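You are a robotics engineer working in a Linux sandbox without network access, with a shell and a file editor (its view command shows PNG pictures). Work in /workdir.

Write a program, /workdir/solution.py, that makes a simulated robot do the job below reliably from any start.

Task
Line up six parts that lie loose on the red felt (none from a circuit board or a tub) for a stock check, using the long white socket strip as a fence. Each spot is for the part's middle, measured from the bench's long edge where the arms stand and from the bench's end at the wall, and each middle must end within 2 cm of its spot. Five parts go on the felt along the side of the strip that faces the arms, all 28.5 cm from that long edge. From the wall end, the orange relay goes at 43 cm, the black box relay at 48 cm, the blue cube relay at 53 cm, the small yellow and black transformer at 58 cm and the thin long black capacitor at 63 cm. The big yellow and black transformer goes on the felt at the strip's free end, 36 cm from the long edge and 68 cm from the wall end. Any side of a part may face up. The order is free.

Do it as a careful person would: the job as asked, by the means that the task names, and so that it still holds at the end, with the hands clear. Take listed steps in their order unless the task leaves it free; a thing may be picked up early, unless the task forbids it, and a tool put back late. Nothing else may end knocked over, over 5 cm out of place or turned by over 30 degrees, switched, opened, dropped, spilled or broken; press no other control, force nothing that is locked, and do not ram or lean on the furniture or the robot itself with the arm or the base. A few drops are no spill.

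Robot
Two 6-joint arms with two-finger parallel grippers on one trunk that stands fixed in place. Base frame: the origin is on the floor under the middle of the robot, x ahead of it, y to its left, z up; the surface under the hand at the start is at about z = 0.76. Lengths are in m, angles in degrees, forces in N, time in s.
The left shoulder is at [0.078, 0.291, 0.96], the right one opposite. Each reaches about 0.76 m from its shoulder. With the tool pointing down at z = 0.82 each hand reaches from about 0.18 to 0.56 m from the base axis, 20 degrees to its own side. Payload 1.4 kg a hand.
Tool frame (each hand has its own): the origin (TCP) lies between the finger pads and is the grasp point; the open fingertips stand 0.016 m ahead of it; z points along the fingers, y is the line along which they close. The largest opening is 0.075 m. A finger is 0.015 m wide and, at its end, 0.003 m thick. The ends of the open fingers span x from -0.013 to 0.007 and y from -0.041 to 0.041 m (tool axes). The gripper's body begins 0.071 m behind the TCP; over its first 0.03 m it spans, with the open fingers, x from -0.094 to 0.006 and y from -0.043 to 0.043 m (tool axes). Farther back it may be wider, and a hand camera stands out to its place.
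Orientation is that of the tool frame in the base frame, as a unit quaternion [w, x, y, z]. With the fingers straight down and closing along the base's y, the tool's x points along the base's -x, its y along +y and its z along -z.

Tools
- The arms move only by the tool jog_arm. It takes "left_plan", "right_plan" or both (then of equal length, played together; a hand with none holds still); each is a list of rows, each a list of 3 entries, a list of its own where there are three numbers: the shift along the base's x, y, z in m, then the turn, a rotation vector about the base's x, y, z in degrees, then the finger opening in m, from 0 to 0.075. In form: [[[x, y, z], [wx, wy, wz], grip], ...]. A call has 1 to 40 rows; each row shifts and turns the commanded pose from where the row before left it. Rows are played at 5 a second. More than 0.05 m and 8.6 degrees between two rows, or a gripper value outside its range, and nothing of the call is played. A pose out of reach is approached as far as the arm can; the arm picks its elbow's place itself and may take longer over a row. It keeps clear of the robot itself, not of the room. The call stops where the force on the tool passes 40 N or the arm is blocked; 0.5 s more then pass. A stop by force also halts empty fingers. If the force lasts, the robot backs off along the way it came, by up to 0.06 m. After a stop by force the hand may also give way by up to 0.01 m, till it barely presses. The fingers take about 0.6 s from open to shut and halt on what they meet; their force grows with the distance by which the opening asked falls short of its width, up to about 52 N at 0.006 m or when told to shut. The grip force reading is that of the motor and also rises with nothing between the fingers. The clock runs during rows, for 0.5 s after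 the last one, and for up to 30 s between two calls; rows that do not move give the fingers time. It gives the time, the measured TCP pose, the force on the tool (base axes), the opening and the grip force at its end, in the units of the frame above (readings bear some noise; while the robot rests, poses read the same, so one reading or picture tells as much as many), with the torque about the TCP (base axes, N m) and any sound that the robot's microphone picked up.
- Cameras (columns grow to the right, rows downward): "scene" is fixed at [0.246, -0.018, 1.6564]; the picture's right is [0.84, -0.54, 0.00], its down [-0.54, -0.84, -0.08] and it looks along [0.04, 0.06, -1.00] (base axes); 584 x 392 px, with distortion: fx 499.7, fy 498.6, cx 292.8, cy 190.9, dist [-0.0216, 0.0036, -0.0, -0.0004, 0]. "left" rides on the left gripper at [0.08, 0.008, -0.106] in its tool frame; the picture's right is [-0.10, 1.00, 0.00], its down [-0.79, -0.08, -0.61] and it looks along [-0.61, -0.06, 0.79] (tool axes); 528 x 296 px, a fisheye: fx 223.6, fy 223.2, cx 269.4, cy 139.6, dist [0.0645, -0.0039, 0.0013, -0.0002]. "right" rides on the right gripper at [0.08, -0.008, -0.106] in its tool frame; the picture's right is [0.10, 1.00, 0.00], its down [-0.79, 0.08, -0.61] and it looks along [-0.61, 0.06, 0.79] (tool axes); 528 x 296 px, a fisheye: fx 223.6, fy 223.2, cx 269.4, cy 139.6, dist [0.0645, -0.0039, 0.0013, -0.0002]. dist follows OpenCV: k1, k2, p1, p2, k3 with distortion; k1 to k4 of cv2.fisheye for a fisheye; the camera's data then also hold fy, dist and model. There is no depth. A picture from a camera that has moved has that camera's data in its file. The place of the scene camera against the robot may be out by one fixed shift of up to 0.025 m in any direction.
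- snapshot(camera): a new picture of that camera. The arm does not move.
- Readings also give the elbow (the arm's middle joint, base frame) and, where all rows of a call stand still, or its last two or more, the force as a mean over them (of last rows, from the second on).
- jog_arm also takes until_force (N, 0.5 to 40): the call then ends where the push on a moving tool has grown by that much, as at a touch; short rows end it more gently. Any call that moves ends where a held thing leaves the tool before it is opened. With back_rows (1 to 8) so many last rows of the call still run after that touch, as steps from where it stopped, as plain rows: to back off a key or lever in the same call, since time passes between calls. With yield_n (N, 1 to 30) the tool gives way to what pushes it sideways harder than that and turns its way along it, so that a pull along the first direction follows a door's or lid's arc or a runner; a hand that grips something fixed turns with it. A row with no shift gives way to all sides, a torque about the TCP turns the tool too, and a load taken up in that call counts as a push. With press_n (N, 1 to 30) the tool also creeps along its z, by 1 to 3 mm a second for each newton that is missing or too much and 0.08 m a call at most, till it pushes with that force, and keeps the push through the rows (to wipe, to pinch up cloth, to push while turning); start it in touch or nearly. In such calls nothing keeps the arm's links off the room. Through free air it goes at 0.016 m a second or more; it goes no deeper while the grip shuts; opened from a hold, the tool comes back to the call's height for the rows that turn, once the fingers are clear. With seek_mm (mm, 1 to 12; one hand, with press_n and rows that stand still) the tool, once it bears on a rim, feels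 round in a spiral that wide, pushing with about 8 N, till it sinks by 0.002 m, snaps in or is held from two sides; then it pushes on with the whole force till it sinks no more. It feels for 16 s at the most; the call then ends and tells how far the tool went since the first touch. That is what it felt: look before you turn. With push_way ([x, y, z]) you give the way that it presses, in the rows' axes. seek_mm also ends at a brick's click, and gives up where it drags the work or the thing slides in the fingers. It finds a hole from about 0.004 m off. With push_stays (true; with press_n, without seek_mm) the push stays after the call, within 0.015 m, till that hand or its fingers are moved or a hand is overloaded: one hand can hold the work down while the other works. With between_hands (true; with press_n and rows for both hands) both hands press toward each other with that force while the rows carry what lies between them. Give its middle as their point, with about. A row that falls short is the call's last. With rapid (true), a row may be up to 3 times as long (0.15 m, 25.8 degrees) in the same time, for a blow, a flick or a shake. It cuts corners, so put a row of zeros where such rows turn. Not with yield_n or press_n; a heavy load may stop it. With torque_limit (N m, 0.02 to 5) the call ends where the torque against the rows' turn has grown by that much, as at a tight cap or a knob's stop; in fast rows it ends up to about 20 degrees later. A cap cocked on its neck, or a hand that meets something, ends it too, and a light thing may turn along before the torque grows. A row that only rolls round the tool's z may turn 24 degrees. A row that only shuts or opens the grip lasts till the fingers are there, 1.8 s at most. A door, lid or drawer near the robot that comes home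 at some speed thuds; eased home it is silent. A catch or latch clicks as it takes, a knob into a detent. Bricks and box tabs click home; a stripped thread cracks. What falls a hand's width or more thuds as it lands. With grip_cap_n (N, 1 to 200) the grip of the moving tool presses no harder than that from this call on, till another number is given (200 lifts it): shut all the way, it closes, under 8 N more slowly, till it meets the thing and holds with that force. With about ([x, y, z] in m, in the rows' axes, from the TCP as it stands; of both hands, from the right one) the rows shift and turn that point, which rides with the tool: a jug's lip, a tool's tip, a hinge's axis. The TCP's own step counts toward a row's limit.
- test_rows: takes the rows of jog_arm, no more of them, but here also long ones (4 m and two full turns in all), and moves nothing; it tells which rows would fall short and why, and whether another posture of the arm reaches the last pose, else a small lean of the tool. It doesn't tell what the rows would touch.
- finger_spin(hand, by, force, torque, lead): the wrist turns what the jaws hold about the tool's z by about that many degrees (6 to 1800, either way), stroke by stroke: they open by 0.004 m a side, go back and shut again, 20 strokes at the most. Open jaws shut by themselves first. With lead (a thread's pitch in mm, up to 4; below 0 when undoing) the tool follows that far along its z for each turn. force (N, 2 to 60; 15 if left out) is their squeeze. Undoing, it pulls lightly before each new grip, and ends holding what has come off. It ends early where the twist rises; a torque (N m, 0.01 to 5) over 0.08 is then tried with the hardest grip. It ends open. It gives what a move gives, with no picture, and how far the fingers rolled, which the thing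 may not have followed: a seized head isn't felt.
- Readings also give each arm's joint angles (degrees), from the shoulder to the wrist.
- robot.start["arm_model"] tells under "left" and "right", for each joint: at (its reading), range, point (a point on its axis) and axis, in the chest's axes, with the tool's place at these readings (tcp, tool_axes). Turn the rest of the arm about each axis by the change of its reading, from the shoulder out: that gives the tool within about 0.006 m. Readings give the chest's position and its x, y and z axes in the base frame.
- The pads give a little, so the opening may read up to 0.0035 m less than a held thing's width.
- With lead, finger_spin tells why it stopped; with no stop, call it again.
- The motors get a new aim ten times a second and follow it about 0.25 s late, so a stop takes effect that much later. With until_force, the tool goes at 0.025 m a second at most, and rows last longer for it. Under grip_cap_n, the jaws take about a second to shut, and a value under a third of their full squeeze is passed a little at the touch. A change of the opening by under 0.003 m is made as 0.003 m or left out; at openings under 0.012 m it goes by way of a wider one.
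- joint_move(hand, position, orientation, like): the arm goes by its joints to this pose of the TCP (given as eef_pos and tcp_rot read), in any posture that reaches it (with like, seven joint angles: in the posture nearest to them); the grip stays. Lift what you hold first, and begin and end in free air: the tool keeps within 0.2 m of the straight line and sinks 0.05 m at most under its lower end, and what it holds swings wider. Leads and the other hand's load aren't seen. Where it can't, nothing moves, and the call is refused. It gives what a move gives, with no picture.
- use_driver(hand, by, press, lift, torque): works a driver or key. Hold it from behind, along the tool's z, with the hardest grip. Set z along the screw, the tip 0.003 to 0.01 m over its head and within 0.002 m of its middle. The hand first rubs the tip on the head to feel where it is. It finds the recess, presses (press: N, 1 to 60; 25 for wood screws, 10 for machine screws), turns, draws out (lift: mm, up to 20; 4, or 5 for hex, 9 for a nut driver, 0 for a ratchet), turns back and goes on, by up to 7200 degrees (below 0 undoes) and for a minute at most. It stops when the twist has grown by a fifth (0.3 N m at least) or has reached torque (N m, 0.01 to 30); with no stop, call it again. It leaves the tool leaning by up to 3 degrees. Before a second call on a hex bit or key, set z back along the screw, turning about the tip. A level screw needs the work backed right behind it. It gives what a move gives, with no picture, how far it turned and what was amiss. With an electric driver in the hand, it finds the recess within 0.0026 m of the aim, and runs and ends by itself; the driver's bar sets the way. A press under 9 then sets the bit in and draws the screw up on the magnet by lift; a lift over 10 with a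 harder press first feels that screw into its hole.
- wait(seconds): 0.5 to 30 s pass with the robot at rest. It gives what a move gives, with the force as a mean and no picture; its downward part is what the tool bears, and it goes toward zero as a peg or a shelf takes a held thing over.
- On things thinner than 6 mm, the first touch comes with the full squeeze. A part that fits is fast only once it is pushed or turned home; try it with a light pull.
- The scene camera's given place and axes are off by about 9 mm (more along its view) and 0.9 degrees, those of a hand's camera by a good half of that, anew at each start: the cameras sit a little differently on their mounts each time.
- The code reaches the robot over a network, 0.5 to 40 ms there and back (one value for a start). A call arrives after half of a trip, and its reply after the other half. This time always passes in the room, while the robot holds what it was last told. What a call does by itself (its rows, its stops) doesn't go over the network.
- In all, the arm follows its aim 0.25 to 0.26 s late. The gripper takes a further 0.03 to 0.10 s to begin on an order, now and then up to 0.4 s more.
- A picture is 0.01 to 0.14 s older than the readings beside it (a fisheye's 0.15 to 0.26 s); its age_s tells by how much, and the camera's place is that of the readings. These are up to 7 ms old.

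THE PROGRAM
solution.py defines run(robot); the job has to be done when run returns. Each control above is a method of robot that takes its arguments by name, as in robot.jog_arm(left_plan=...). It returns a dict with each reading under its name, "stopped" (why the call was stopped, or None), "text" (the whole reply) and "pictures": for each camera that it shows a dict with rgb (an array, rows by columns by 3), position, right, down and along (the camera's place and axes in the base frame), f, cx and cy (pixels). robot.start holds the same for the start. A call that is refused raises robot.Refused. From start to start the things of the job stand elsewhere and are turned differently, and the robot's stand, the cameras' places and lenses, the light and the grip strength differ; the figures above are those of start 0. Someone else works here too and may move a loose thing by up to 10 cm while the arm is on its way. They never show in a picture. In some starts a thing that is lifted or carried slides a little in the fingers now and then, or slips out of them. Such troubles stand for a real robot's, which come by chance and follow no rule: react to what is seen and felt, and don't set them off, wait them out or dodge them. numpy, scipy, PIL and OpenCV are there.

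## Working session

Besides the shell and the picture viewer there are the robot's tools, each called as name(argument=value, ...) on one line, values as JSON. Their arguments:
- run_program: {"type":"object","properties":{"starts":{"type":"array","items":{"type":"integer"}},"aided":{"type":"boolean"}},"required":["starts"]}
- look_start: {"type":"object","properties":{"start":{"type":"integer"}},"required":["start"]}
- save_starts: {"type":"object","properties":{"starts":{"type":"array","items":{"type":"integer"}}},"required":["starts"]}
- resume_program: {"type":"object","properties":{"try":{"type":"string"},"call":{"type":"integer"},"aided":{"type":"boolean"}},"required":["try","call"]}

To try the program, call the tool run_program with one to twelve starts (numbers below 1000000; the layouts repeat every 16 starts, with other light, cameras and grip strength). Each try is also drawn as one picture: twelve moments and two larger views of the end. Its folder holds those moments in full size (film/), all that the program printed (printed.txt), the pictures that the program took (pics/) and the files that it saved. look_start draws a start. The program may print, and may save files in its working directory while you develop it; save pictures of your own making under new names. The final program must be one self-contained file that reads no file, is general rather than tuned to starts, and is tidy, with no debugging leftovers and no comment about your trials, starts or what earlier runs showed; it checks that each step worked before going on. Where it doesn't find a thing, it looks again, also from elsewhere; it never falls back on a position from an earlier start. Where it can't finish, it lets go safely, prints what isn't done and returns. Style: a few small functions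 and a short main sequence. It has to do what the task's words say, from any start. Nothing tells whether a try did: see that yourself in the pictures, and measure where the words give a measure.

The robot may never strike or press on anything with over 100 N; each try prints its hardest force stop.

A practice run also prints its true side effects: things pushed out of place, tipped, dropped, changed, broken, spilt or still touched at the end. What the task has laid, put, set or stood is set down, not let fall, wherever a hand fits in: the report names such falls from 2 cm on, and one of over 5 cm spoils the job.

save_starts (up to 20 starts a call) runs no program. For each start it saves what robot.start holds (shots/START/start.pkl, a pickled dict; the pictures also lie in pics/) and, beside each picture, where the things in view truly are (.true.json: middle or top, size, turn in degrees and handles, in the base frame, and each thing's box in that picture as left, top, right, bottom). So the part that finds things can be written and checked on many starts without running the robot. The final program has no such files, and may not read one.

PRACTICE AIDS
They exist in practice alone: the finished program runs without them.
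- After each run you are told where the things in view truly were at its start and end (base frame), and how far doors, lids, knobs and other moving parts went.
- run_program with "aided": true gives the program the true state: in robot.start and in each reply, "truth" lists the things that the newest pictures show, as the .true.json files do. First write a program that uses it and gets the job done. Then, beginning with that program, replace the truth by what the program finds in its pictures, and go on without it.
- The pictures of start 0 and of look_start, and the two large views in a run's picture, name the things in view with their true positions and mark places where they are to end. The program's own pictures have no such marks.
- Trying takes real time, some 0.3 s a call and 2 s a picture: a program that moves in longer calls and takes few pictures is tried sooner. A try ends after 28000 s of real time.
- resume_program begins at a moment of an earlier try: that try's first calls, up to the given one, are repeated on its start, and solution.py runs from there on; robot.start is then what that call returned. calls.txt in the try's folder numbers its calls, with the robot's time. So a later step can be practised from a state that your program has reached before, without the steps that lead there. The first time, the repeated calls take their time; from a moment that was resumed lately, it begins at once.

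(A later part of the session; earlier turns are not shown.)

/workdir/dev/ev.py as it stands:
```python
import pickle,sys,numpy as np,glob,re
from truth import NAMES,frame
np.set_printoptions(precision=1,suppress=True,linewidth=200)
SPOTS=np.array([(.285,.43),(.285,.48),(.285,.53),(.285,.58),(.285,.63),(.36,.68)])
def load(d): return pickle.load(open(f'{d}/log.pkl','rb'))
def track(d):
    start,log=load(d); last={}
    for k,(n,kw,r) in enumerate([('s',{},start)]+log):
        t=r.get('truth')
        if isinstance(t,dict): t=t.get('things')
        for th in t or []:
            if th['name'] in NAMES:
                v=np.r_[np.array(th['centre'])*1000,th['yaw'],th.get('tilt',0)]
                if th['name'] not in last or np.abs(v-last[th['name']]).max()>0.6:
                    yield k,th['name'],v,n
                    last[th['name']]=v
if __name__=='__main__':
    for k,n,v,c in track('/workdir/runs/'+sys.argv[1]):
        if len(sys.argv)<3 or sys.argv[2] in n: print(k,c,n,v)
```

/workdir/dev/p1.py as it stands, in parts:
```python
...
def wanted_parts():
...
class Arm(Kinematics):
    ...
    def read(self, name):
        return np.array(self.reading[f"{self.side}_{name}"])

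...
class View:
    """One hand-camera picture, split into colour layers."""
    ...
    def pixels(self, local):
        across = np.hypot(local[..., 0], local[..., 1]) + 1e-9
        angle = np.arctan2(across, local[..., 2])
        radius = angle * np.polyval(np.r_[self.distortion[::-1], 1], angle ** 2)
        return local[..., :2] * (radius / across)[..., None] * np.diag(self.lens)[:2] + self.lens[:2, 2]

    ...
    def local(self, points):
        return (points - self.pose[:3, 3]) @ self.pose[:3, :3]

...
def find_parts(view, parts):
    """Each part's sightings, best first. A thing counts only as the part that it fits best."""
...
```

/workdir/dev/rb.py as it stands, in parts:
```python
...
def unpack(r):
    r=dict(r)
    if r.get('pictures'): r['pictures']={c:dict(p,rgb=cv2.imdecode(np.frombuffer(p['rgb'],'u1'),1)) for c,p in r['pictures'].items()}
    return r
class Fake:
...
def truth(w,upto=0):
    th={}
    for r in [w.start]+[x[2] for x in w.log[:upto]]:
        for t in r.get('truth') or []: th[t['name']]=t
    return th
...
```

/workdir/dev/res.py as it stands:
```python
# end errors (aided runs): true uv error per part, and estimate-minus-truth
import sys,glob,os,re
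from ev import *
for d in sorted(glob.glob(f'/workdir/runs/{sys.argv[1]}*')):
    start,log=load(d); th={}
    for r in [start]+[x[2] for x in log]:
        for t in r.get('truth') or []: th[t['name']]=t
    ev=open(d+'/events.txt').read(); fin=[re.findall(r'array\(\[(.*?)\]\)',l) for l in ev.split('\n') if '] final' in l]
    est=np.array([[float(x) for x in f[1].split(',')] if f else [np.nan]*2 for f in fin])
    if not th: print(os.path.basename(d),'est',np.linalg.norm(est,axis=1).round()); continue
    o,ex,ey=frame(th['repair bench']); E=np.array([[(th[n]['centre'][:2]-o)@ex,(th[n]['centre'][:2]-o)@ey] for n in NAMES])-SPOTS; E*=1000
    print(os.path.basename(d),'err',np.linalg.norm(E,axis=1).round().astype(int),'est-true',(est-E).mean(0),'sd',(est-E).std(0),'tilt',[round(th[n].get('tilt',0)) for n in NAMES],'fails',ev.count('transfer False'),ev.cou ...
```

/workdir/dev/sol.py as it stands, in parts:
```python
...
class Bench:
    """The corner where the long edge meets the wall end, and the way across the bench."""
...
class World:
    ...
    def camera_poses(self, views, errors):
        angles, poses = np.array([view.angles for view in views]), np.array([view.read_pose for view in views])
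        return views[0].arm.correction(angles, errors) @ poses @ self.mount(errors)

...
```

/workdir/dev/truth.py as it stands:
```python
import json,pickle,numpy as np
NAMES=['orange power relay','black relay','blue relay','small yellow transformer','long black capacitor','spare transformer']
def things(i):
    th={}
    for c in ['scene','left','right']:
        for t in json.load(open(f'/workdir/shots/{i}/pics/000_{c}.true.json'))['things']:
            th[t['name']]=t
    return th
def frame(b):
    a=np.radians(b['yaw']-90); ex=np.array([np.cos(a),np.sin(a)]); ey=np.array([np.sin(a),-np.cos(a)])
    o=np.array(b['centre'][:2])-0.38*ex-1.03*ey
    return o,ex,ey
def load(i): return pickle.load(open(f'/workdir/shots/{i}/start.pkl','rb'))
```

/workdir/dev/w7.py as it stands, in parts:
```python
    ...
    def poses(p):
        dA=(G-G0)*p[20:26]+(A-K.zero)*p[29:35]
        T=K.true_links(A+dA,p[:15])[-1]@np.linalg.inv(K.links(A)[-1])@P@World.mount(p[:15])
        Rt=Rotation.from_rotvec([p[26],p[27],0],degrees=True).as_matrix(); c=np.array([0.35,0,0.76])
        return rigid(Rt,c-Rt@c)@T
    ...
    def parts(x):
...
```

run_program(starts=[42,43,44,52,1001,1005,1007,1011], aided=true)

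```text
start 42: the program ran to its end; ended at 468 s after 198 calls; force stops 0; side effects: none; picture: runs/010_start42/film.png
truly, at the start (base frame, m): orange power relay middle [0.269, 0.2, 0.77], turned 144.0 degrees; repair bench middle [0.57, -0.39, 0.745], turned 90.0 degrees; blue relay middle [0.249, 0.05, 0.767], turned 8.0 degrees; small yellow transformer middle [0.374, 0.127, 0.767], turned 88.0 degrees; black relay middle [0.39, 0.16, 0.767], turned 90.0 degrees; long black capacitor middle [0.35, 0.02, 0.766], turned -180.0 degrees; spare transformer middle [0.454, -0.037, 0.775], turned -5.0 degrees; blue disc varistor middle [0.323, -0.184, 0.77], turned 90.0 degrees; yellow box capacitor middle [0.348, -0.18, 0.77], turned 90.0 degrees; blue box capacitor middle [0.387, -0.168, 0.77], turned 90.0 degrees; brown can capacitor middle [0.33, -0.212, 0.77], turned 90.0 degrees; yellow taped choke middle [0.354, -0.21, 0.77], turned 90.0 degrees; green power supply board middle [0.37, -0.22, 0.769], turned 90.0 degrees; bench mains switch middle [0.55, 0.301, 0.797], turned to -12.0 degrees (shut -12.0, open 12.0); soldering iron plug middle [0.558, 0.04, 0.804], turned 90.0 degrees; solder wire reel middle [0.548, -0.237, 0.774], turned 70.0 degrees
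truly, at the end (base frame, m): orange power relay middle [0.481, 0.204, 0.77], turned 92.0 degrees; repair bench middle [0.57, -0.39, 0.745], turned 90.0 degrees; blue relay middle [0.474, 0.102, 0.767], turned 90.0 degrees; small yellow transformer middle [0.475, 0.057, 0.767], turned -180.0 degrees; black relay middle [0.476, 0.158, 0.767], turned -179.0 degrees; long black capacitor middle [0.476, 0.004, 0.766], turned -90.0 degrees; spare transformer middle [0.549, -0.047, 0.775], turned -30.0 degrees; brown can capacitor middle [0.33, -0.212, 0.77], turned 90.0 degrees; yellow taped choke middle [0.354, -0.21, 0.77], turned 90.0 degrees; cross screwdriver middle [0.23, -0.4, 0.775], turned 90.0 degrees; green power supply board middle [0.37, -0.22, 0.769], turned 90.0 degrees; yellow box capacitor middle [0.348, -0.18, 0.77], turned 90.0 degrees; blue box capacitor middle [0.387, -0.168, 0.77], turned 90.0 degrees; black flux brush middle [0.469, -0.378, 0.764], turned 93.0 degrees; bench mains switch middle [0.55, 0.301, 0.797], turned to -12.0 degrees (shut -12.0, open 12.0); solder wire reel middle [0.548, -0.237, 0.774], turned 70.0 degrees
truly, parts that move: bench mains switch turns from -12 (shut) to 12 (open) degrees: -12 at the start, -12 to -12 on the way, -12 at the end; bottom right parts cabinet drawer slides from 0 (shut) to 125 (open) mm: 0 at the start, 0 to 0 on the way, 0 at the end; third right parts cabinet drawer slides from 0 (shut) to 125 (open) mm: 0 at the start, 0 to 0 on the way, 0 at the end; multimeter dial turns from 0 (shut) to 180 (open) degrees: 0 at the start, 0 to 0 on the way, 0 at the end; second right parts cabinet drawer slides from 0 (shut) to 125 (open) mm: 0 at the start, 0 to 0 on the way, 0 at the end; top right parts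 cabinet drawer slides from 0 (shut) to 125 (open) mm: 0 at the start, 0 to 0 on the way, 0 at the end; brass wool slides from 0 (shut) to 14 (open) mm: -0 at the start, -0 to -0 on the way, -0 at the end
calls 198 views 37 transfers 6 stops 0 robot 468s real 483s

start 43: the program ran to its end; ended at 442 s after 192 calls; force stops 0; side effects: none; picture: runs/010_start43/film.png
truly, at the start (base frame, m): orange power relay middle [0.263, 0.242, 0.77], turned -62.0 degrees; repair bench middle [0.57, -0.44, 0.745], turned 90.0 degrees; blue relay middle [0.286, 0.08, 0.767], turned 38.0 degrees; small yellow transformer middle [0.426, 0.081, 0.767], turned 98.0 degrees; black relay middle [0.39, 0.11, 0.767], turned 90.0 degrees; long black capacitor middle [0.35, -0.03, 0.766], turned -180.0 degrees; spare transformer middle [0.399, -0.079, 0.775], turned 124.0 degrees; yellow box capacitor middle [0.348, -0.23, 0.77], turned 90.0 degrees; blue box capacitor middle [0.387, -0.218, 0.77], turned 90.0 degrees; blue disc varistor middle [0.323, -0.234, 0.77], turned 90.0 degrees; brown can capacitor middle [0.33, -0.262, 0.77], turned 90.0 degrees; yellow taped choke middle [0.354, -0.26, 0.77], turned 90.0 degrees; bench mains switch middle [0.55, 0.251, 0.797], turned to -12.0 degrees (shut -12.0, open 12.0); green power supply board middle [0.37, -0.27, 0.769], turned 90.0 degrees; soldering iron plug middle [0.558, -0.01, 0.804], turned 90.0 degrees; solder wire reel middle [0.548, -0.287, 0.774], turned 70.0 degrees
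truly, at the end (base frame, m): orange power relay middle [0.475, 0.158, 0.77], turned -1.0 degrees; repair bench middle [0.57, -0.44, 0.745], turned 90.0 degrees; blue relay middle [0.475, 0.058, 0.767], turned 89.0 degrees; small yellow transformer middle [0.471, 0.009, 0.767], turned 90.0 degrees; black relay middle [0.474, 0.109, 0.767], turned 90.0 degrees; long black capacitor middle [0.476, -0.037, 0.766], turned 91.0 degrees; spare transformer middle [0.549, -0.093, 0.775], turned 165.0 degrees; brown can capacitor middle [0.33, -0.262, 0.77], turned 90.0 degrees; yellow taped choke middle [0.354, -0.26, 0.77], turned 90.0 degrees; yellow box capacitor middle [0.348, -0.23, 0.77], turned 90.0 degrees; green power supply board middle [0.37, -0.27, 0.769], turned 90.0 degrees; blue box capacitor middle [0.387, -0.218, 0.77], turned 90.0 degrees; cross screwdriver middle [0.23, -0.45, 0.775], turned 90.0 degrees; black flux brush middle [0.469, -0.428, 0.764], turned 93.0 degrees; bench mains switch middle [0.55, 0.251, 0.797], turned to -12.0 degrees (shut -12.0, open 12.0); solder wire reel middle [0.548, -0.287, 0.774], turned 70.0 degrees
truly, parts that move: bench mains switch turns from -12 (shut) to 12 (open) degrees: -12 at the start, -12 to -12 on the way, -12 at the end; bottom right parts cabinet drawer slides from 0 (shut) to 125 (open) mm: 0 at the start, 0 to 0 on the way, 0 at the end; multimeter dial turns from 0 (shut) to 180 (open) degrees: 0 at the start, 0 to 0 on the way, 0 at the end; third right parts cabinet drawer slides from 0 (shut) to 125 (open) mm: 0 at the start, 0 to 0 on the way, 0 at the end; second right parts cabinet drawer slides from 0 (shut) to 125 (open) mm: 0 at the start, 0 to 0 on the way, 0 at the end; top right parts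 cabinet drawer slides from 0 (shut) to 125 (open) mm: 0 at the start, 0 to 0 on the way, 0 at the end; third third parts cabinet drawer slides from 0 (shut) to 125 (open) mm: 0 at the start, 0 to 0 on the way, 0 at the end
calls 192 views 34 transfers 6 stops 0 robot 442s real 486s

start 44: the program ran to its end; ended at 610 s after 262 calls; force stops 0; side effects: none; picture: runs/010_start44/film.png
truly, at the start (base frame, m): orange power relay middle [0.321, 0.098, 0.77], turned 2.0 degrees; repair bench middle [0.57, -0.44, 0.745], turned 90.0 degrees; blue relay middle [0.247, 0.028, 0.767], turned -25.0 degrees; small yellow transformer middle [0.401, 0.02, 0.767], turned 140.0 degrees; black relay middle [0.39, 0.11, 0.767], turned 90.0 degrees; long black capacitor middle [0.35, -0.03, 0.766], turned -180.0 degrees; spare transformer middle [0.49, -0.106, 0.775], turned -51.0 degrees; yellow box capacitor middle [0.348, -0.23, 0.77], turned 90.0 degrees; blue box capacitor middle [0.387, -0.218, 0.77], turned 90.0 degrees; brown can capacitor middle [0.33, -0.262, 0.77], turned 90.0 degrees; yellow taped choke middle [0.354, -0.26, 0.77], turned 90.0 degrees; green power supply board middle [0.37, -0.27, 0.769], turned 90.0 degrees; soldering iron plug middle [0.558, -0.01, 0.804], turned 90.0 degrees; solder wire reel middle [0.548, -0.287, 0.774], turned 70.0 degrees; cross screwdriver middle [0.23, -0.45, 0.775], turned 90.0 degrees
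truly, at the end (base frame, m): orange power relay middle [0.472, 0.161, 0.77], turned 3.0 degrees; repair bench middle [0.57, -0.44, 0.745], turned 90.0 degrees; blue relay middle [0.472, 0.062, 0.767], turned 0.0 degrees; small yellow transformer middle [0.474, 0.016, 0.767], turned 91.0 degrees; black relay middle [0.475, 0.114, 0.767], turned 90.0 degrees; long black capacitor middle [0.474, -0.034, 0.766], turned 90.0 degrees; spare transformer middle [0.549, -0.089, 0.775], turned -14.0 degrees; brown can capacitor middle [0.33, -0.262, 0.77], turned 90.0 degrees; yellow taped choke middle [0.354, -0.26, 0.77], turned 90.0 degrees; yellow box capacitor middle [0.348, -0.23, 0.77], turned 90.0 degrees; green power supply board middle [0.37, -0.27, 0.769], turned 90.0 degrees; blue box capacitor middle [0.387, -0.218, 0.77], turned 90.0 degrees; cross screwdriver middle [0.23, -0.45, 0.775], turned 90.0 degrees; black flux brush middle [0.47, -0.428, 0.764], turned 93.0 degrees; bottom right parts cabinet drawer middle [0.015, 0.509, 0.949], slid to 0.0 (shut 0.0, open 0.125); solder wire reel middle [0.548, -0.287, 0.774], turned 70.0 degrees
truly, parts that move: bench mains switch turns from -12 (shut) to 12 (open) degrees: -12 at the start, -12 to -12 on the way, -12 at the end; bottom right parts cabinet drawer slides from 0 (shut) to 125 (open) mm: 0 at the start, 0 to 0 on the way, 0 at the end; second right parts cabinet drawer slides from 0 (shut) to 125 (open) mm: 0 at the start, 0 to 0 on the way, 0 at the end; multimeter dial turns from 0 (shut) to 180 (open) degrees: 0 at the start, 0 to 0 on the way, 0 at the end; third right parts cabinet drawer slides from 0 (shut) to 125 (open) mm: 0 at the start, 0 to 0 on the way, 0 at the end; top right parts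 cabinet drawer slides from 0 (shut) to 125 (open) mm: 0 at the start, 0 to 0 on the way, 0 at the end; brass wool slides from 0 (shut) to 14 (open) mm: -0 at the start, -0 to -0 on the way, -0 at the end
calls 262 views 52 transfers 7 stops 0 robot 610s real 622s

start 52: the program ran to its end; ended at 525 s after 225 calls; force stops 0; side effects: none; picture: runs/010_start52/film.png
truly, at the start (base frame, m): orange power relay middle [0.324, 0.127, 0.77], turned -108.0 degrees; repair bench middle [0.62, -0.39, 0.745], turned 90.0 degrees; blue relay middle [0.324, 0.046, 0.767], turned -139.0 degrees; small yellow transformer middle [0.429, 0.043, 0.767], turned -2.0 degrees; black relay middle [0.44, 0.16, 0.767], turned 90.0 degrees; long black capacitor middle [0.4, 0.02, 0.766], turned -180.0 degrees; spare transformer middle [0.567, -0.053, 0.775], turned 18.0 degrees; yellow box capacitor middle [0.398, -0.18, 0.77], turned 90.0 degrees; brown can capacitor middle [0.38, -0.212, 0.77], turned 90.0 degrees; blue box capacitor middle [0.437, -0.168, 0.77], turned 90.0 degrees; yellow taped choke middle [0.404, -0.21, 0.77], turned 90.0 degrees; green power supply board middle [0.42, -0.22, 0.769], turned 90.0 degrees; bench mains switch middle [0.6, 0.301, 0.797], turned to -12.0 degrees (shut -12.0, open 12.0); soldering iron plug middle [0.608, 0.04, 0.804], turned 90.0 degrees; cross screwdriver middle [0.28, -0.4, 0.775], turned 90.0 degrees; solder wire reel middle [0.598, -0.237, 0.774], turned 70.0 degrees
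truly, at the end (base frame, m): orange power relay middle [0.52, 0.204, 0.77], turned -91.0 degrees; repair bench middle [0.62, -0.39, 0.745], turned 90.0 degrees; blue relay middle [0.521, 0.105, 0.767], turned -89.0 degrees; small yellow transformer middle [0.524, 0.057, 0.767], turned 0.0 degrees; black relay middle [0.519, 0.162, 0.767], turned 16.0 degrees; long black capacitor middle [0.52, 0.011, 0.766], turned -90.0 degrees; spare transformer middle [0.595, -0.037, 0.775], turned 75.0 degrees; cross screwdriver middle [0.28, -0.4, 0.775], turned 90.0 degrees; brown can capacitor middle [0.38, -0.212, 0.77], turned 90.0 degrees; blue disc varistor middle [0.373, -0.184, 0.77], turned 90.0 degrees; yellow taped choke middle [0.404, -0.21, 0.77], turned 90.0 degrees; yellow box capacitor middle [0.398, -0.18, 0.77], turned 90.0 degrees; green power supply board middle [0.42, -0.22, 0.769], turned 90.0 degrees; blue box capacitor middle [0.437, -0.168, 0.77], turned 90.0 degrees; black flux brush middle [0.52, -0.378, 0.764], turned 93.0 degrees; bench mains switch middle [0.6, 0.301, 0.797], turned to -12.0 degrees (shut -12.0, open 12.0)
truly, parts that move: bench mains switch turns from -12 (shut) to 12 (open) degrees: -12 at the start, -12 to -12 on the way, -12 at the end; bottom right parts cabinet drawer slides from 0 (shut) to 125 (open) mm: 0 at the start, 0 to 0 on the way, 0 at the end; third right parts cabinet drawer slides from 0 (shut) to 125 (open) mm: 0 at the start, 0 to 0 on the way, 0 at the end; second right parts cabinet drawer slides from 0 (shut) to 125 (open) mm: 0 at the start, 0 to 0 on the way, 0 at the end
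calls 225 views 37 transfers 8 stops 0 robot 525s real 549s

start 1001: the program ran to its end; ended at 845 s after 366 calls; force stops 0; side effects: none; picture: runs/010_start1001/film.png
truly, at the start (base frame, m): orange power relay middle [0.256, 0.258, 0.77], turned -151.0 degrees; repair bench middle [0.62, -0.34, 0.745], turned 90.0 degrees; blue relay middle [0.402, 0.183, 0.767], turned -3.0 degrees; small yellow transformer middle [0.45, 0.176, 0.767], turned -142.0 degrees; black relay middle [0.44, 0.21, 0.767], turned 90.0 degrees; long black capacitor middle [0.4, 0.07, 0.766], turned -180.0 degrees; spare transformer middle [0.433, 0.002, 0.775], turned -104.0 degrees; blue disc varistor middle [0.373, -0.134, 0.77], turned 90.0 degrees; yellow box capacitor middle [0.398, -0.13, 0.77], turned 90.0 degrees; brown can capacitor middle [0.38, -0.162, 0.77], turned 90.0 degrees; blue box capacitor middle [0.437, -0.118, 0.77], turned 90.0 degrees; yellow taped choke middle [0.404, -0.16, 0.77], turned 90.0 degrees; green power supply board middle [0.42, -0.17, 0.769], turned 90.0 degrees; bench mains switch middle [0.6, 0.351, 0.797], turned to -12.0 degrees (shut -12.0, open 12.0); soldering iron plug middle [0.608, 0.09, 0.804], turned 90.0 degrees; cross screwdriver middle [0.28, -0.35, 0.775], turned 90.0 degrees
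truly, at the end (base frame, m): 
truly, parts that move: bench mains switch turns from -12 (shut) to 12 (open) degrees: -12 at the start, -12 to -12 on the way, -12 at the end; bottom right parts cabinet drawer slides from 0 (shut) to 125 (open) mm: 0 at the start, 0 to 0 on the way, 0 at the end; third right parts cabinet drawer slides from 0 (shut) to 125 (open) mm: 0 at the start, 0 to 0 on the way, 0 at the end; multimeter dial turns from 0 (shut) to 180 (open) degrees: 0 at the start, 0 to 0 on the way, 0 at the end; fume fan vanes turns from 0 (shut) to 180 (open) degrees: -0 at the start, -0 to -0 on the way, -0 at the end; brass wool slides from 0 (shut) to 14 (open) mm: -0 at the start, -0 to -0 on the way, -0 at the end
calls 366 views 61 transfers 12 stops 0 robot 845s real 859s

start 1005: the program ran to its end; ended at 1388 s after 613 calls; force stops 0; side effects: none; picture: runs/010_start1005/film.png
truly, at the start (base frame, m): orange power relay middle [0.374, 0.06, 0.77], turned 32.0 degrees; repair bench middle [0.127, -0.608, 0.745], turned 45.0 degrees; blue relay middle [0.318, -0.095, 0.767], turned -111.0 degrees; small yellow transformer middle [0.339, -0.184, 0.767], turned -86.0 degrees; black relay middle [0.389, -0.092, 0.767], turned 45.0 degrees; long black capacitor middle [0.262, -0.163, 0.766], turned 135.0 degrees; spare transformer middle [0.269, -0.231, 0.775], turned -167.0 degrees; soldering iron plug middle [0.423, -0.296, 0.804], turned 45.0 degrees; blue box capacitor middle [0.155, -0.322, 0.77], turned 45.0 degrees; solder wire reel middle [0.22, -0.485, 0.774], turned 25.0 degrees; green power supply board middle [0.106, -0.347, 0.769], turned 45.0 degrees; insulating tape middle [0.318, -0.601, 0.769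], turned 45.0 degrees; black test probe middle [0.615, -0.325, 0.765], turned -45.0 degrees; brass wool middle [0.201, -0.626, 0.781], slid to -0.0 (shut 0.0, open 0.014); brass wool tip cleaner middle [0.201, -0.626, 0.775], turned 45.0 degrees; black flux brush middle [0.064, -0.528, 0.764], turned 48.0 degrees
truly, at the end (base frame, m): orange power relay middle [0.487, -0.116, 0.77], turned 45.0 degrees; repair bench middle [0.127, -0.608, 0.745], turned 45.0 degrees; blue relay middle [0.418, -0.184, 0.767], turned 131.0 degrees; small yellow transformer middle [0.383, -0.218, 0.766], turned 46.0 degrees; black relay middle [0.438, -0.182, 0.767], turned 26.0 degrees; long black capacitor middle [0.345, -0.259, 0.766], turned 45.0 degrees; spare transformer middle [0.363, -0.35, 0.775], turned -45.0 degrees; soldering iron plug middle [0.423, -0.296, 0.804], turned 45.0 degrees; blue box capacitor middle [0.155, -0.322, 0.77], turned 45.0 degrees; green power supply board middle [0.106, -0.347, 0.769], turned 45.0 degrees; solder wire reel middle [0.22, -0.485, 0.774], turned 25.0 degrees; insulating tape middle [0.318, -0.601, 0.769], turned 45.0 degrees; brass wool middle [0.201, -0.626, 0.781], slid to -0.0 (shut 0.0, open 0.014); brass wool tip cleaner middle [0.201, -0.626, 0.775], turned 45.0 degrees; black test probe middle [0.615, -0.325, 0.765], turned -45.0 degrees; bench mains switch middle [0.601, -0.106, 0.797], turned to -12.0 degrees (shut -12.0, open 12.0)
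truly, parts that move: brass wool slides from 0 (shut) to 14 (open) mm: -0 at the start, -0 to -0 on the way, -0 at the end; bench mains switch turns from -12 (shut) to 12 (open) degrees: -12 at the start, -12 to -12 on the way, -12 at the end; bottom right parts cabinet drawer slides from 0 (shut) to 125 (open) mm: 0 at the start, 0 to 0 on the way, 0 at the end; third right parts cabinet drawer slides from 0 (shut) to 125 (open) mm: 0 at the start, 0 to 0 on the way, 0 at the end; second right parts cabinet drawer slides from 0 (shut) to 125 (open) mm: 0 at the start, 0 to 0 on the way, 0 at the end; top right parts cabinet drawer slides from 0 (shut) to 125 (open) mm: 0 at the start, 0 to 0 on the way, 0 at the end; bottom third parts cabinet drawer slides from 0 (shut) to 125 (open) mm: 0 at the start, 0 to 0 on the way, 0 at the end; third third parts cabinet drawer slides from 0 (shut) to 125 (open) mm: 0 at the start, 0 to 0 on the way, 0 at the end
Not done: the black relay was not seen on its spot.
calls 613 views 140 transfers 12 stops 0 robot 1388s real 1358s

start 1007: the program ran to its end; ended at 1453 s after 627 calls; force stops 0; side effects: none; picture: runs/010_start1007/film.png
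truly, at the start (base frame, m): orange power relay middle [0.234, 0.236, 0.77], turned 53.0 degrees; repair bench middle [0.52, -0.39, 0.745], turned 90.0 degrees; blue relay middle [0.185, 0.131, 0.767], turned -117.0 degrees; small yellow transformer middle [0.32, 0.096, 0.767], turned 14.0 degrees; black relay middle [0.34, 0.16, 0.767], turned 90.0 degrees; long black capacitor middle [0.3, 0.02, 0.766], turned -180.0 degrees; spare transformer middle [0.356, -0.11, 0.775], turned 166.0 degrees; blue box capacitor middle [0.337, -0.168, 0.77], turned 90.0 degrees; yellow box capacitor middle [0.298, -0.18, 0.77], turned 90.0 degrees; blue disc varistor middle [0.273, -0.184, 0.77], turned 90.0 degrees; brown can capacitor middle [0.28, -0.212, 0.77], turned 90.0 degrees; yellow taped choke middle [0.304, -0.21, 0.77], turned 90.0 degrees; green power supply board middle [0.32, -0.22, 0.769], turned 90.0 degrees; bench mains switch middle [0.5, 0.301, 0.797], turned to -12.0 degrees (shut -12.0, open 12.0); soldering iron plug middle [0.508, 0.04, 0.804], turned 90.0 degrees; solder wire reel middle [0.498, -0.237, 0.774], turned 70.0 degrees
truly, at the end (base frame, m): orange power relay middle [0.427, 0.204, 0.77], turned 1.0 degrees; repair bench middle [0.52, -0.39, 0.745], turned 90.0 degrees; blue relay middle [0.42, 0.108, 0.767], turned 60.0 degrees; small yellow transformer middle [0.427, 0.051, 0.767], turned -15.0 degrees; black relay middle [0.436, 0.127, 0.767], turned -87.0 degrees; long black capacitor middle [0.425, 0.005, 0.766], turned -90.0 degrees; spare transformer middle [0.497, -0.053, 0.775], turned 75.0 degrees; brown can capacitor middle [0.28, -0.212, 0.77], turned 90.0 degrees; yellow taped choke middle [0.304, -0.21, 0.77], turned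 90.0 degrees; green power supply board middle [0.32, -0.22, 0.769], turned 90.0 degrees; blue disc varistor middle [0.273, -0.184, 0.77], turned 90.0 degrees; yellow box capacitor middle [0.298, -0.18, 0.77], turned 90.0 degrees; cross screwdriver middle [0.18, -0.4, 0.775], turned 90.0 degrees; blue box capacitor middle [0.337, -0.168, 0.77], turned 90.0 degrees; black flux brush middle [0.419, -0.378, 0.764], turned 93.0 degrees; bench mains switch middle [0.5, 0.301, 0.797], turned to -12.0 degrees (shut -12.0, open 12.0)
truly, parts that move: bench mains switch turns from -12 (shut) to 12 (open) degrees: -12 at the start, -12 to -12 on the way, -12 at the end; multimeter dial turns from 0 (shut) to 180 (open) degrees: 0 at the start, 0 to 0 on the way, 0 at the end; brass wool slides from 0 (shut) to 14 (open) mm: -0 at the start, -0 to -0 on the way, -0 at the end; bottom right parts cabinet drawer slides from 0 (shut) to 125 (open) mm: 0 at the start, 0 to 0 on the way, 0 at the end; third right parts cabinet drawer slides from 0 (shut) to 125 (open) mm: 0 at the start, 0 to 0 on the way, 0 at the end; second right parts cabinet drawer slides from 0 (shut) to 125 (open) mm: 0 at the start, 0 to 0 on the way, 0 at the end; tweezers leg turns from 0 (shut) to 5 (open) degrees: -0 at the start, -0 to -0 on the way, -0 at the end
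Not done: the black relay was not seen on its spot.
calls 627 views 147 transfers 11 stops 0 robot 1453s real 1468s

start 1011: the program ran to its end; ended at 877 s after 368 calls; force stops 0; side effects: none; picture: runs/010_start1011/film.png
truly, at the start (base frame, m): orange power relay middle [0.32, 0.106, 0.77], turned -95.0 degrees; repair bench middle [0.57, -0.44, 0.745], turned 90.0 degrees; blue relay middle [0.245, 0.018, 0.767], turned 96.0 degrees; small yellow transformer middle [0.429, 0.079, 0.767], turned 163.0 degrees; black relay middle [0.39, 0.11, 0.767], turned 90.0 degrees; long black capacitor middle [0.35, -0.03, 0.766], turned -180.0 degrees; spare transformer middle [0.394, -0.117, 0.775], turned -5.0 degrees; yellow box capacitor middle [0.348, -0.23, 0.77], turned 90.0 degrees; blue box capacitor middle [0.387, -0.218, 0.77], turned 90.0 degrees; brown can capacitor middle [0.33, -0.262, 0.77], turned 90.0 degrees; yellow taped choke middle [0.354, -0.26, 0.77], turned 90.0 degrees; green power supply board middle [0.37, -0.27, 0.769], turned 90.0 degrees; soldering iron plug middle [0.558, -0.01, 0.804], turned 90.0 degrees; solder wire reel middle [0.548, -0.287, 0.774], turned 70.0 degrees; bench mains switch middle [0.55, 0.251, 0.797], turned to -12.0 degrees (shut -12.0, open 12.0); cross screwdriver middle [0.23, -0.45, 0.775], turned 90.0 degrees
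truly, at the end (base frame, m): orange power relay middle [0.473, 0.161, 0.77], turned -90.0 degrees; repair bench middle [0.57, -0.44, 0.745], turned 90.0 degrees; blue relay middle [0.473, 0.064, 0.767], turned 92.0 degrees; small yellow transformer middle [0.476, 0.011, 0.766], turned 91.0 degrees; black relay middle [0.472, 0.111, 0.767], turned 166.0 degrees; long black capacitor middle [0.475, -0.037, 0.766], turned 90.0 degrees; spare transformer middle [0.548, -0.091, 0.775], turned -15.0 degrees; brown can capacitor middle [0.33, -0.262, 0.77], turned 90.0 degrees; yellow taped choke middle [0.354, -0.26, 0.77], turned 90.0 degrees; yellow box capacitor middle [0.348, -0.23, 0.77], turned 90.0 degrees; green power supply board middle [0.37, -0.27, 0.769], turned 90.0 degrees; blue box capacitor middle [0.387, -0.218, 0.77], turned 90.0 degrees; cross screwdriver middle [0.23, -0.45, 0.775], turned 90.0 degrees; black flux brush middle [0.469, -0.428, 0.764], turned 93.0 degrees; bench mains switch middle [0.55, 0.251, 0.797], turned to -12.0 degrees (shut -12.0, open 12.0); solder wire reel middle [0.548, -0.287, 0.774], turned 70.0 degrees
truly, parts that move: bench mains switch turns from -12 (shut) to 12 (open) degrees: -12 at the start, -12 to -12 on the way, -12 at the end; bottom right parts cabinet drawer slides from 0 (shut) to 125 (open) mm: 0 at the start, 0 to 0 on the way, 0 at the end; multimeter dial turns from 0 (shut) to 180 (open) degrees: 0 at the start, 0 to 0 on the way, 0 at the end; brass wool slides from 0 (shut) to 14 (open) mm: -0 at the start, -0 to -0 on the way, -0 at the end; third right parts cabinet drawer slides from 0 (shut) to 125 (open) mm: 0 at the start, 0 to 0 on the way, 0 at the end; second right parts cabinet drawer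 slides from 0 (shut) to 125 (open) mm: 0 at the start, 0 to 0 on the way, 0 at the end; top right parts cabinet drawer slides from 0 (shut) to 125 (open) mm: 0 at the start, 0 to 0 on the way, 0 at the end; bottom third parts cabinet drawer slides from 0 (shut) to 125 (open) mm: 0 at the start, 0 to 0 on the way, 0 at the end
calls 368 views 61 transfers 12 stops 0 robot 877s real 895s
```

```bash
cd /workdir/dev; python res.py 010; for s in 1005 1007; do echo == $s; grep -E "\] +(transfer|DROP|-> transfer F|-> lower F|-> line_up_on None|-> count)" ../runs/010_start$s/events.txt | cut -c1-130 | uniq -f2 | head -50; python ev.py 010_start$s "black relay"; done
```

```text
010_start1001 err [  8   7   5 156   3   5] est-true [26.   9.5] sd [54.7 26.3] tilt [90, 0, 180, 90, 90, 0] fails 6 0 0
010_start1005 err [ 3 32  6  7  3  4] est-true [nan nan] sd [nan nan] tilt [0, 0, 180, 90, 90, 0] fails 7 0 0
010_start1007 err [ 6 35  5  9  5 13] est-true [-1.  -3.5] sd [0.9 1.2] tilt [0, 90, 180, 0, 90, 0] fails 6 6 0
010_start1011 err [2 3 4 1 3 2] est-true [0.9 2.4] sd [1.6 1.7] tilt [0, 90, 90, 90, 90, 0] fails 6 0 0
010_start42 err [8 2 8 3 6 7] est-true [0.8 0.2] sd [1.1 1.6] tilt [0, 0, 0, 0, 90, 0] fails 0 0 0
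010_start43 err [2 1 2 4 3 3] est-true [ 1.4 -0.4] sd [0.2 1.3] tilt [0, 0, 0, 0, 90, 0] fails 0 0 0
010_start44 err [3 4 4 6 6 1] est-true [1.2 4.3] sd [0.6 2.2] tilt [0, 0, 90, 0, 90, 0] fails 0 0 0
010_start52 err [8 6 6 3 5 6] est-true [3.  4.5] sd [0.8 1.1] tilt [0, 0, 0, 0, 90, 0] fails 1 0 0
== 1005
[ 65 t 143.2]   transfer  <big transformer right cost 2.1 pick [268, -237, 789] [105, 15, 0] place [357, -356, 789] [45, 15, 0] w 
[ 74 t 165.9]     DROP big transformer
[ 79 t 181.3]   -> transfer False
[ 87 t 200.8]   transfer  <orange relay left cost 0.9 pick [372, 60, 780] [-60, 30, 0] place [482, -118, 780] [-45, 30, 0] w 29>
[ 96 t 223.6]     DROP orange relay
[101 t 237.6]   -> transfer False
[108 t 246.1] -> count_parts ()
[112 t 260.8]   transfer  <blue relay right cost 0.1 pick [315, -98, 780] [-20, 20, 0] place [413, -188, 780] [-45, 20, 0] w 16>
[121 t 284.3]     DROP blue relay
[126 t 298.6]   -> transfer False
[134 t 312.5] -> count_parts ()
[138 t 327.7]   transfer  <orange relay right cost 1.1 pick [430, -83, 780] [-35, 20, 0] place [484, -116, 780] [-45, 20, 0] w 29>
[157 t 371.2]   transfer  <small transformer right cost 0.3 pick [336, -189, 780] [0, 20, 0] place [379, -222, 780] [-45, 20, 0] w
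[166 t 394.7]     DROP small transformer
[171 t 409.1]   -> transfer False
[178 t 422.5]   transfer  <black relay right cost 0.9 pick [389, -93, 780] [-55, 20, 0] place [450, -151, 780] [-45, 20, 0] w 14>
[186 t 442.9]   -> transfer False
[193 t 456.2]   transfer  <big transformer right cost 5.3 pick [246, -237, 789] [-80, 10, 0] place [359, -355, 789] [45, 10, 0] w 
[212 t 502.6]   transfer  <capacitor right cost 1.9 pick [260, -168, 779] [45, 0, 0] place [347, -260, 779] [105, 0, 0] w 13>
[221 t 526.3]     DROP capacitor
[226 t 541.0]   -> transfer False
[233 t 554.9]   transfer  <blue relay right cost 2.6 pick [339, -82, 780] [70, 20, 0] place [415, -186, 780] [-45, 20, 0] w 14>
[252 t 599.5]   transfer  <small transformer right cost 1.3 pick [377, -168, 780] [-40, 20, 0] place [380, -222, 780] [-45, 20, 0]
[271 t 643.1]   transfer  <black relay right cost 3.3 pick [338, -174, 780] [45, 20, 0] place [451, -151, 780] [-45, 20, 0] w 18>
[280 t 668.0]     DROP black relay
[285 t 683.0]   -> transfer False
[327 t 766.3] -> count_parts (black relay)
[330 t 771.8]   transfer  <capacitor right cost 3.9 pick [303, -157, 780] [70, 20, 0] place [345, -256, 780] [-45, 20, 0] w 13>
[384 t 890.5] -> count_parts (black relay)
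[422 t 975.7] -> count_parts (black relay)
[460 t1054.9] -> count_parts (black relay)
0 s black relay [389. -92. 767.  45.   0.]
121 jog_arm black relay [392. -92. 767.  41.   0.]
181 jog_arm black relay [ 340. -167.  767.   42.    0.]
277 jog_arm black relay [ 341. -167.  767.   45.    1.]
278 jog_arm black relay [ 343. -167.  805.   46.    1.]
279 jog_arm black relay [ 405. -152.  807.    8.   30.]
280 jog_arm black relay [ 438. -182.  767.   26.    0.]
== 1007
[ 63 t 141.5]   transfer  <big transformer right cost 0.1 pick [350, -103, 789] [75, 20, 0] place [495, -38, 789] [90, 20, 0] w 35
[ 72 t 163.3]     DROP big transformer
[ 77 t 178.1]   -> transfer False
[ 84 t 193.8]   transfer  <big transformer right cost 3.0 pick [335, -75, 789] [140, 10, 0] place [496, -48, 789] [75, 10, 0] w 27
[105 t 245.0]   transfer  <small transformer left cost 0.6 pick [314, 102, 780] [35, 25, 0] place [418, 57, 780] [0, 25, 0] w 15>
[115 t 271.0]     DROP small transformer
[120 t 285.4]   -> transfer False
[127 t 301.8]   transfer  <capacitor left cost 0.5 pick [294, 32, 780] [-90, 20, 0] place [418, 6, 780] [0, 20, 0] w 13>
[136 t 326.2]     DROP capacitor
[141 t 342.8]   -> transfer False
[157 t 370.4] -> count_parts ()
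[163 t 388.4]   transfer  <small transformer left cost 5.0 pick [414, 140, 780] [-55, 35, 0] place [416, 61, 780] [-15, 35, 0] w 1
[182 t 431.6]   transfer  <black relay left cost 1.1 pick [331, 169, 780] [5, 25, 0] place [418, 161, 780] [0, 25, 0] w 14>
[191 t 454.7]     DROP black relay
[196 t 468.3]   -> transfer False
[228 t 530.8] -> count_parts ()
[231 t 537.8]   transfer  <capacitor right cost 1.6 pick [284, 22, 780] [120, 20, 0] place [418, 9, 780] [0, 20, 0] w 13>
[251 t 587.4]   transfer  <orange relay left cost 5.3 pick [227, 245, 779] [-35, 0, 0] place [420, 209, 784] [0, 15, 0] w 29>
[260 t 610.2]     DROP orange relay
[265 t 623.6]   -> transfer False
[306 t 704.5] -> count_parts ()
[310 t 716.8]   transfer  <orange relay left cost 2.1 pick [376, 193, 780] [55, 20, 0] place [420, 213, 780] [0, 20, 0] w 25>
[329 t 758.2]   transfer  <blue relay left cost 11.8 pick [180, 140, 782] [0, -20, 0] place [421, 111, 782] [-120, -20, 0] w 21>
[338 t 783.6]     DROP blue relay
[343 t 799.1]   -> transfer False
[350 t 811.5]   transfer  <blue relay left cost 5.1 pick [321, 117, 780] [-135, -5, 0] place [417, 114, 780] [-120, -5, 0] w 16>
[369 t 856.6]   -> line_up_on None
[372 t 861.9]   -> line_up_on None
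[376 t 873.5]   -> line_up_on None
[380 t 884.9]   -> line_up_on None
[384 t 896.1]   -> line_up_on None
[387 t 900.8]   -> line_up_on None
[416 t 969.6] -> count_parts ()
[454 t1057.5] -> count_parts (black relay)
[521 t1205.8] -> count_parts ()
[559 t1291.3] -> count_parts (black relay)
[588 t1360.2] -> count_parts ()
[626 t1447.9] -> count_parts (black relay)
0 s black relay [340. 160. 767.  90.   0.]
188 jog_arm black relay [340. 163. 767.  94.   0.]
189 jog_arm black relay [345. 161. 808.  95.   1.]
190 jog_arm black relay [371. 153. 809.  73.  30.]
191 jog_arm black relay [436. 127. 767. -87.  90.]
```

View /workdir/runs/010_start1001/film.png

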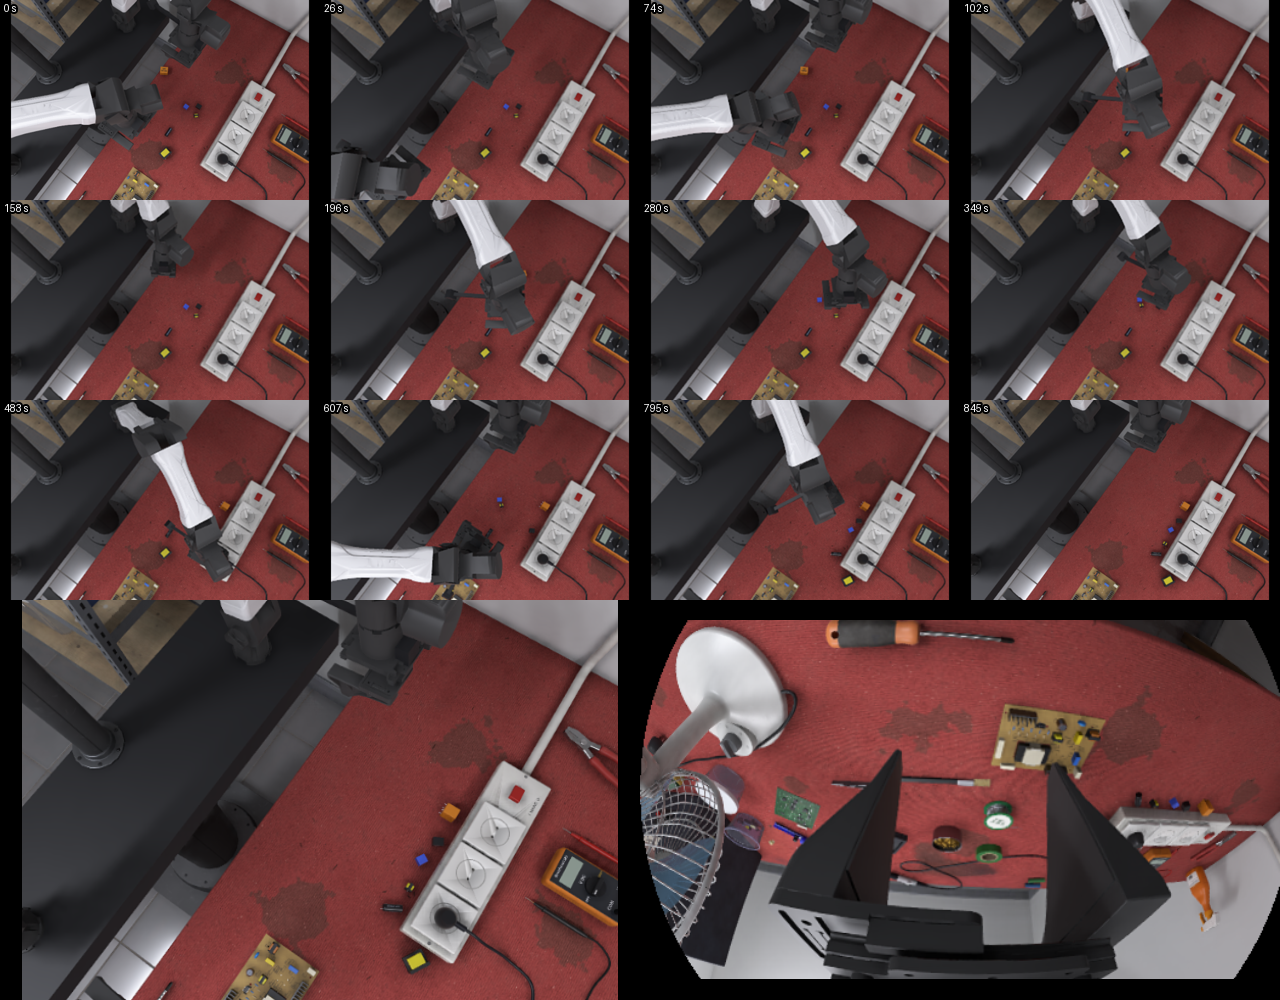

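```bash
cd /workdir/dev; export OMP_NUM_THREADS=1 OPENBLAS_NUM_THREADS=1; cat > cache.py <<'EOF'
# rebuild world quickly and cache views' poses
import sys,os
from rb import *
def fast(d,every=6):
    f=f'/workdir/runs/{d}/poses.pkl'
    start,log=pickle.load(open(f'/workdir/runs/{d}/log.pkl','rb'))
    rob=Fake(unpack(start)); w=World([Arm(rob,'left'),Arm(rob,'right')],wanted_parts()); w.start=start; w.log=log
    import re
    ev=open(f'/workdir/runs/{d}/events.txt').read()
    for arm in w.arms:
        e=np.array(re.search(r'errors %s \[(.*?)\]'%arm.side,ev,re.S)[1].split(),float); arm.errors=e/np.r_[[1]*6,[1000]*3,[1]*3,[1000]*3,1,1]
    w.bench=Bench(*np.array(re.search(r'\] bench \[(.*?)\]',ev)[1].split(),float))
    return w
def view_at(w,k):
    while w.log[k-1][0]!='snapshot': k+=1
    arm=w.arms[w.log[k-1][1]['camera']=='right']; arm.reading=w.log[k-2][2]; pic=unpack(w.log[k-1][2])['pictures'][arm.side]
    v=View(arm,pic); v.pose=w.camera_poses([v],arm.errors)[0]; v.rgb=pic['rgb']; v.k=k
    return v
def snaps(w,a=0,b=10**9): return [k+1 for k,x in enumerate(w.log) if x[0]=='snapshot' and a<=k+1<=b]
def crop(v,c,r=0.03,n=120):
    px=v.pixels(v.local(np.array(c))); h=max(8,int(r/np.linalg.norm(v.local(np.array(c)))*223))
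    if not (0<px[0]<528 and 0<px[1]<296): return None
    M=np.array([[2*h/n,0,px[0]-h],[0,2*h/n,px[1]-h]])
    f=lambda im:cv2.warpAffine(im,M,(n,n),flags=cv2.WARP_INVERSE_MAP|cv2.INTER_LINEAR)
    L=np.dstack([v.layers['blue'],v.layers['dark'],v.layers['felt']*0.5])*255
    return np.vstack([np.clip(f(v.rgb[...,::-1])*1.4,0,255),f(L)]).astype('u1')
EOF
cat > x4.py <<'EOF'
from cache import *
rows=[]
for d,a,b in (('010_start1005',286,330),('010_start1007',192,230),('010_start1007',365,420)):
    w=fast(d); I=[]
    for k in snaps(w,a,b):
        v=view_at(w,k); c=np.array(truth(w,k)['black relay']['centre']); im=crop(v,c)
        if im is None or np.linalg.norm(v.local(c))>0.42: continue
        S=[s for s in find_parts(v,w.parts)[w.parts[1]] if np.linalg.norm(s.centre-c)<0.02]
        cv2.putText(im,f"{k} "+(f"{S[0].match:.2f}" if S else '-'),(2,12),0,.45,(0,255,255),1); I.append(im)
    rows.append(np.hstack((I+[I[0]*0]*12)[:12]))
cv2.imwrite('t.png',np.vstack(rows))
EOF
python x4.py
```

```text
(no output)
```

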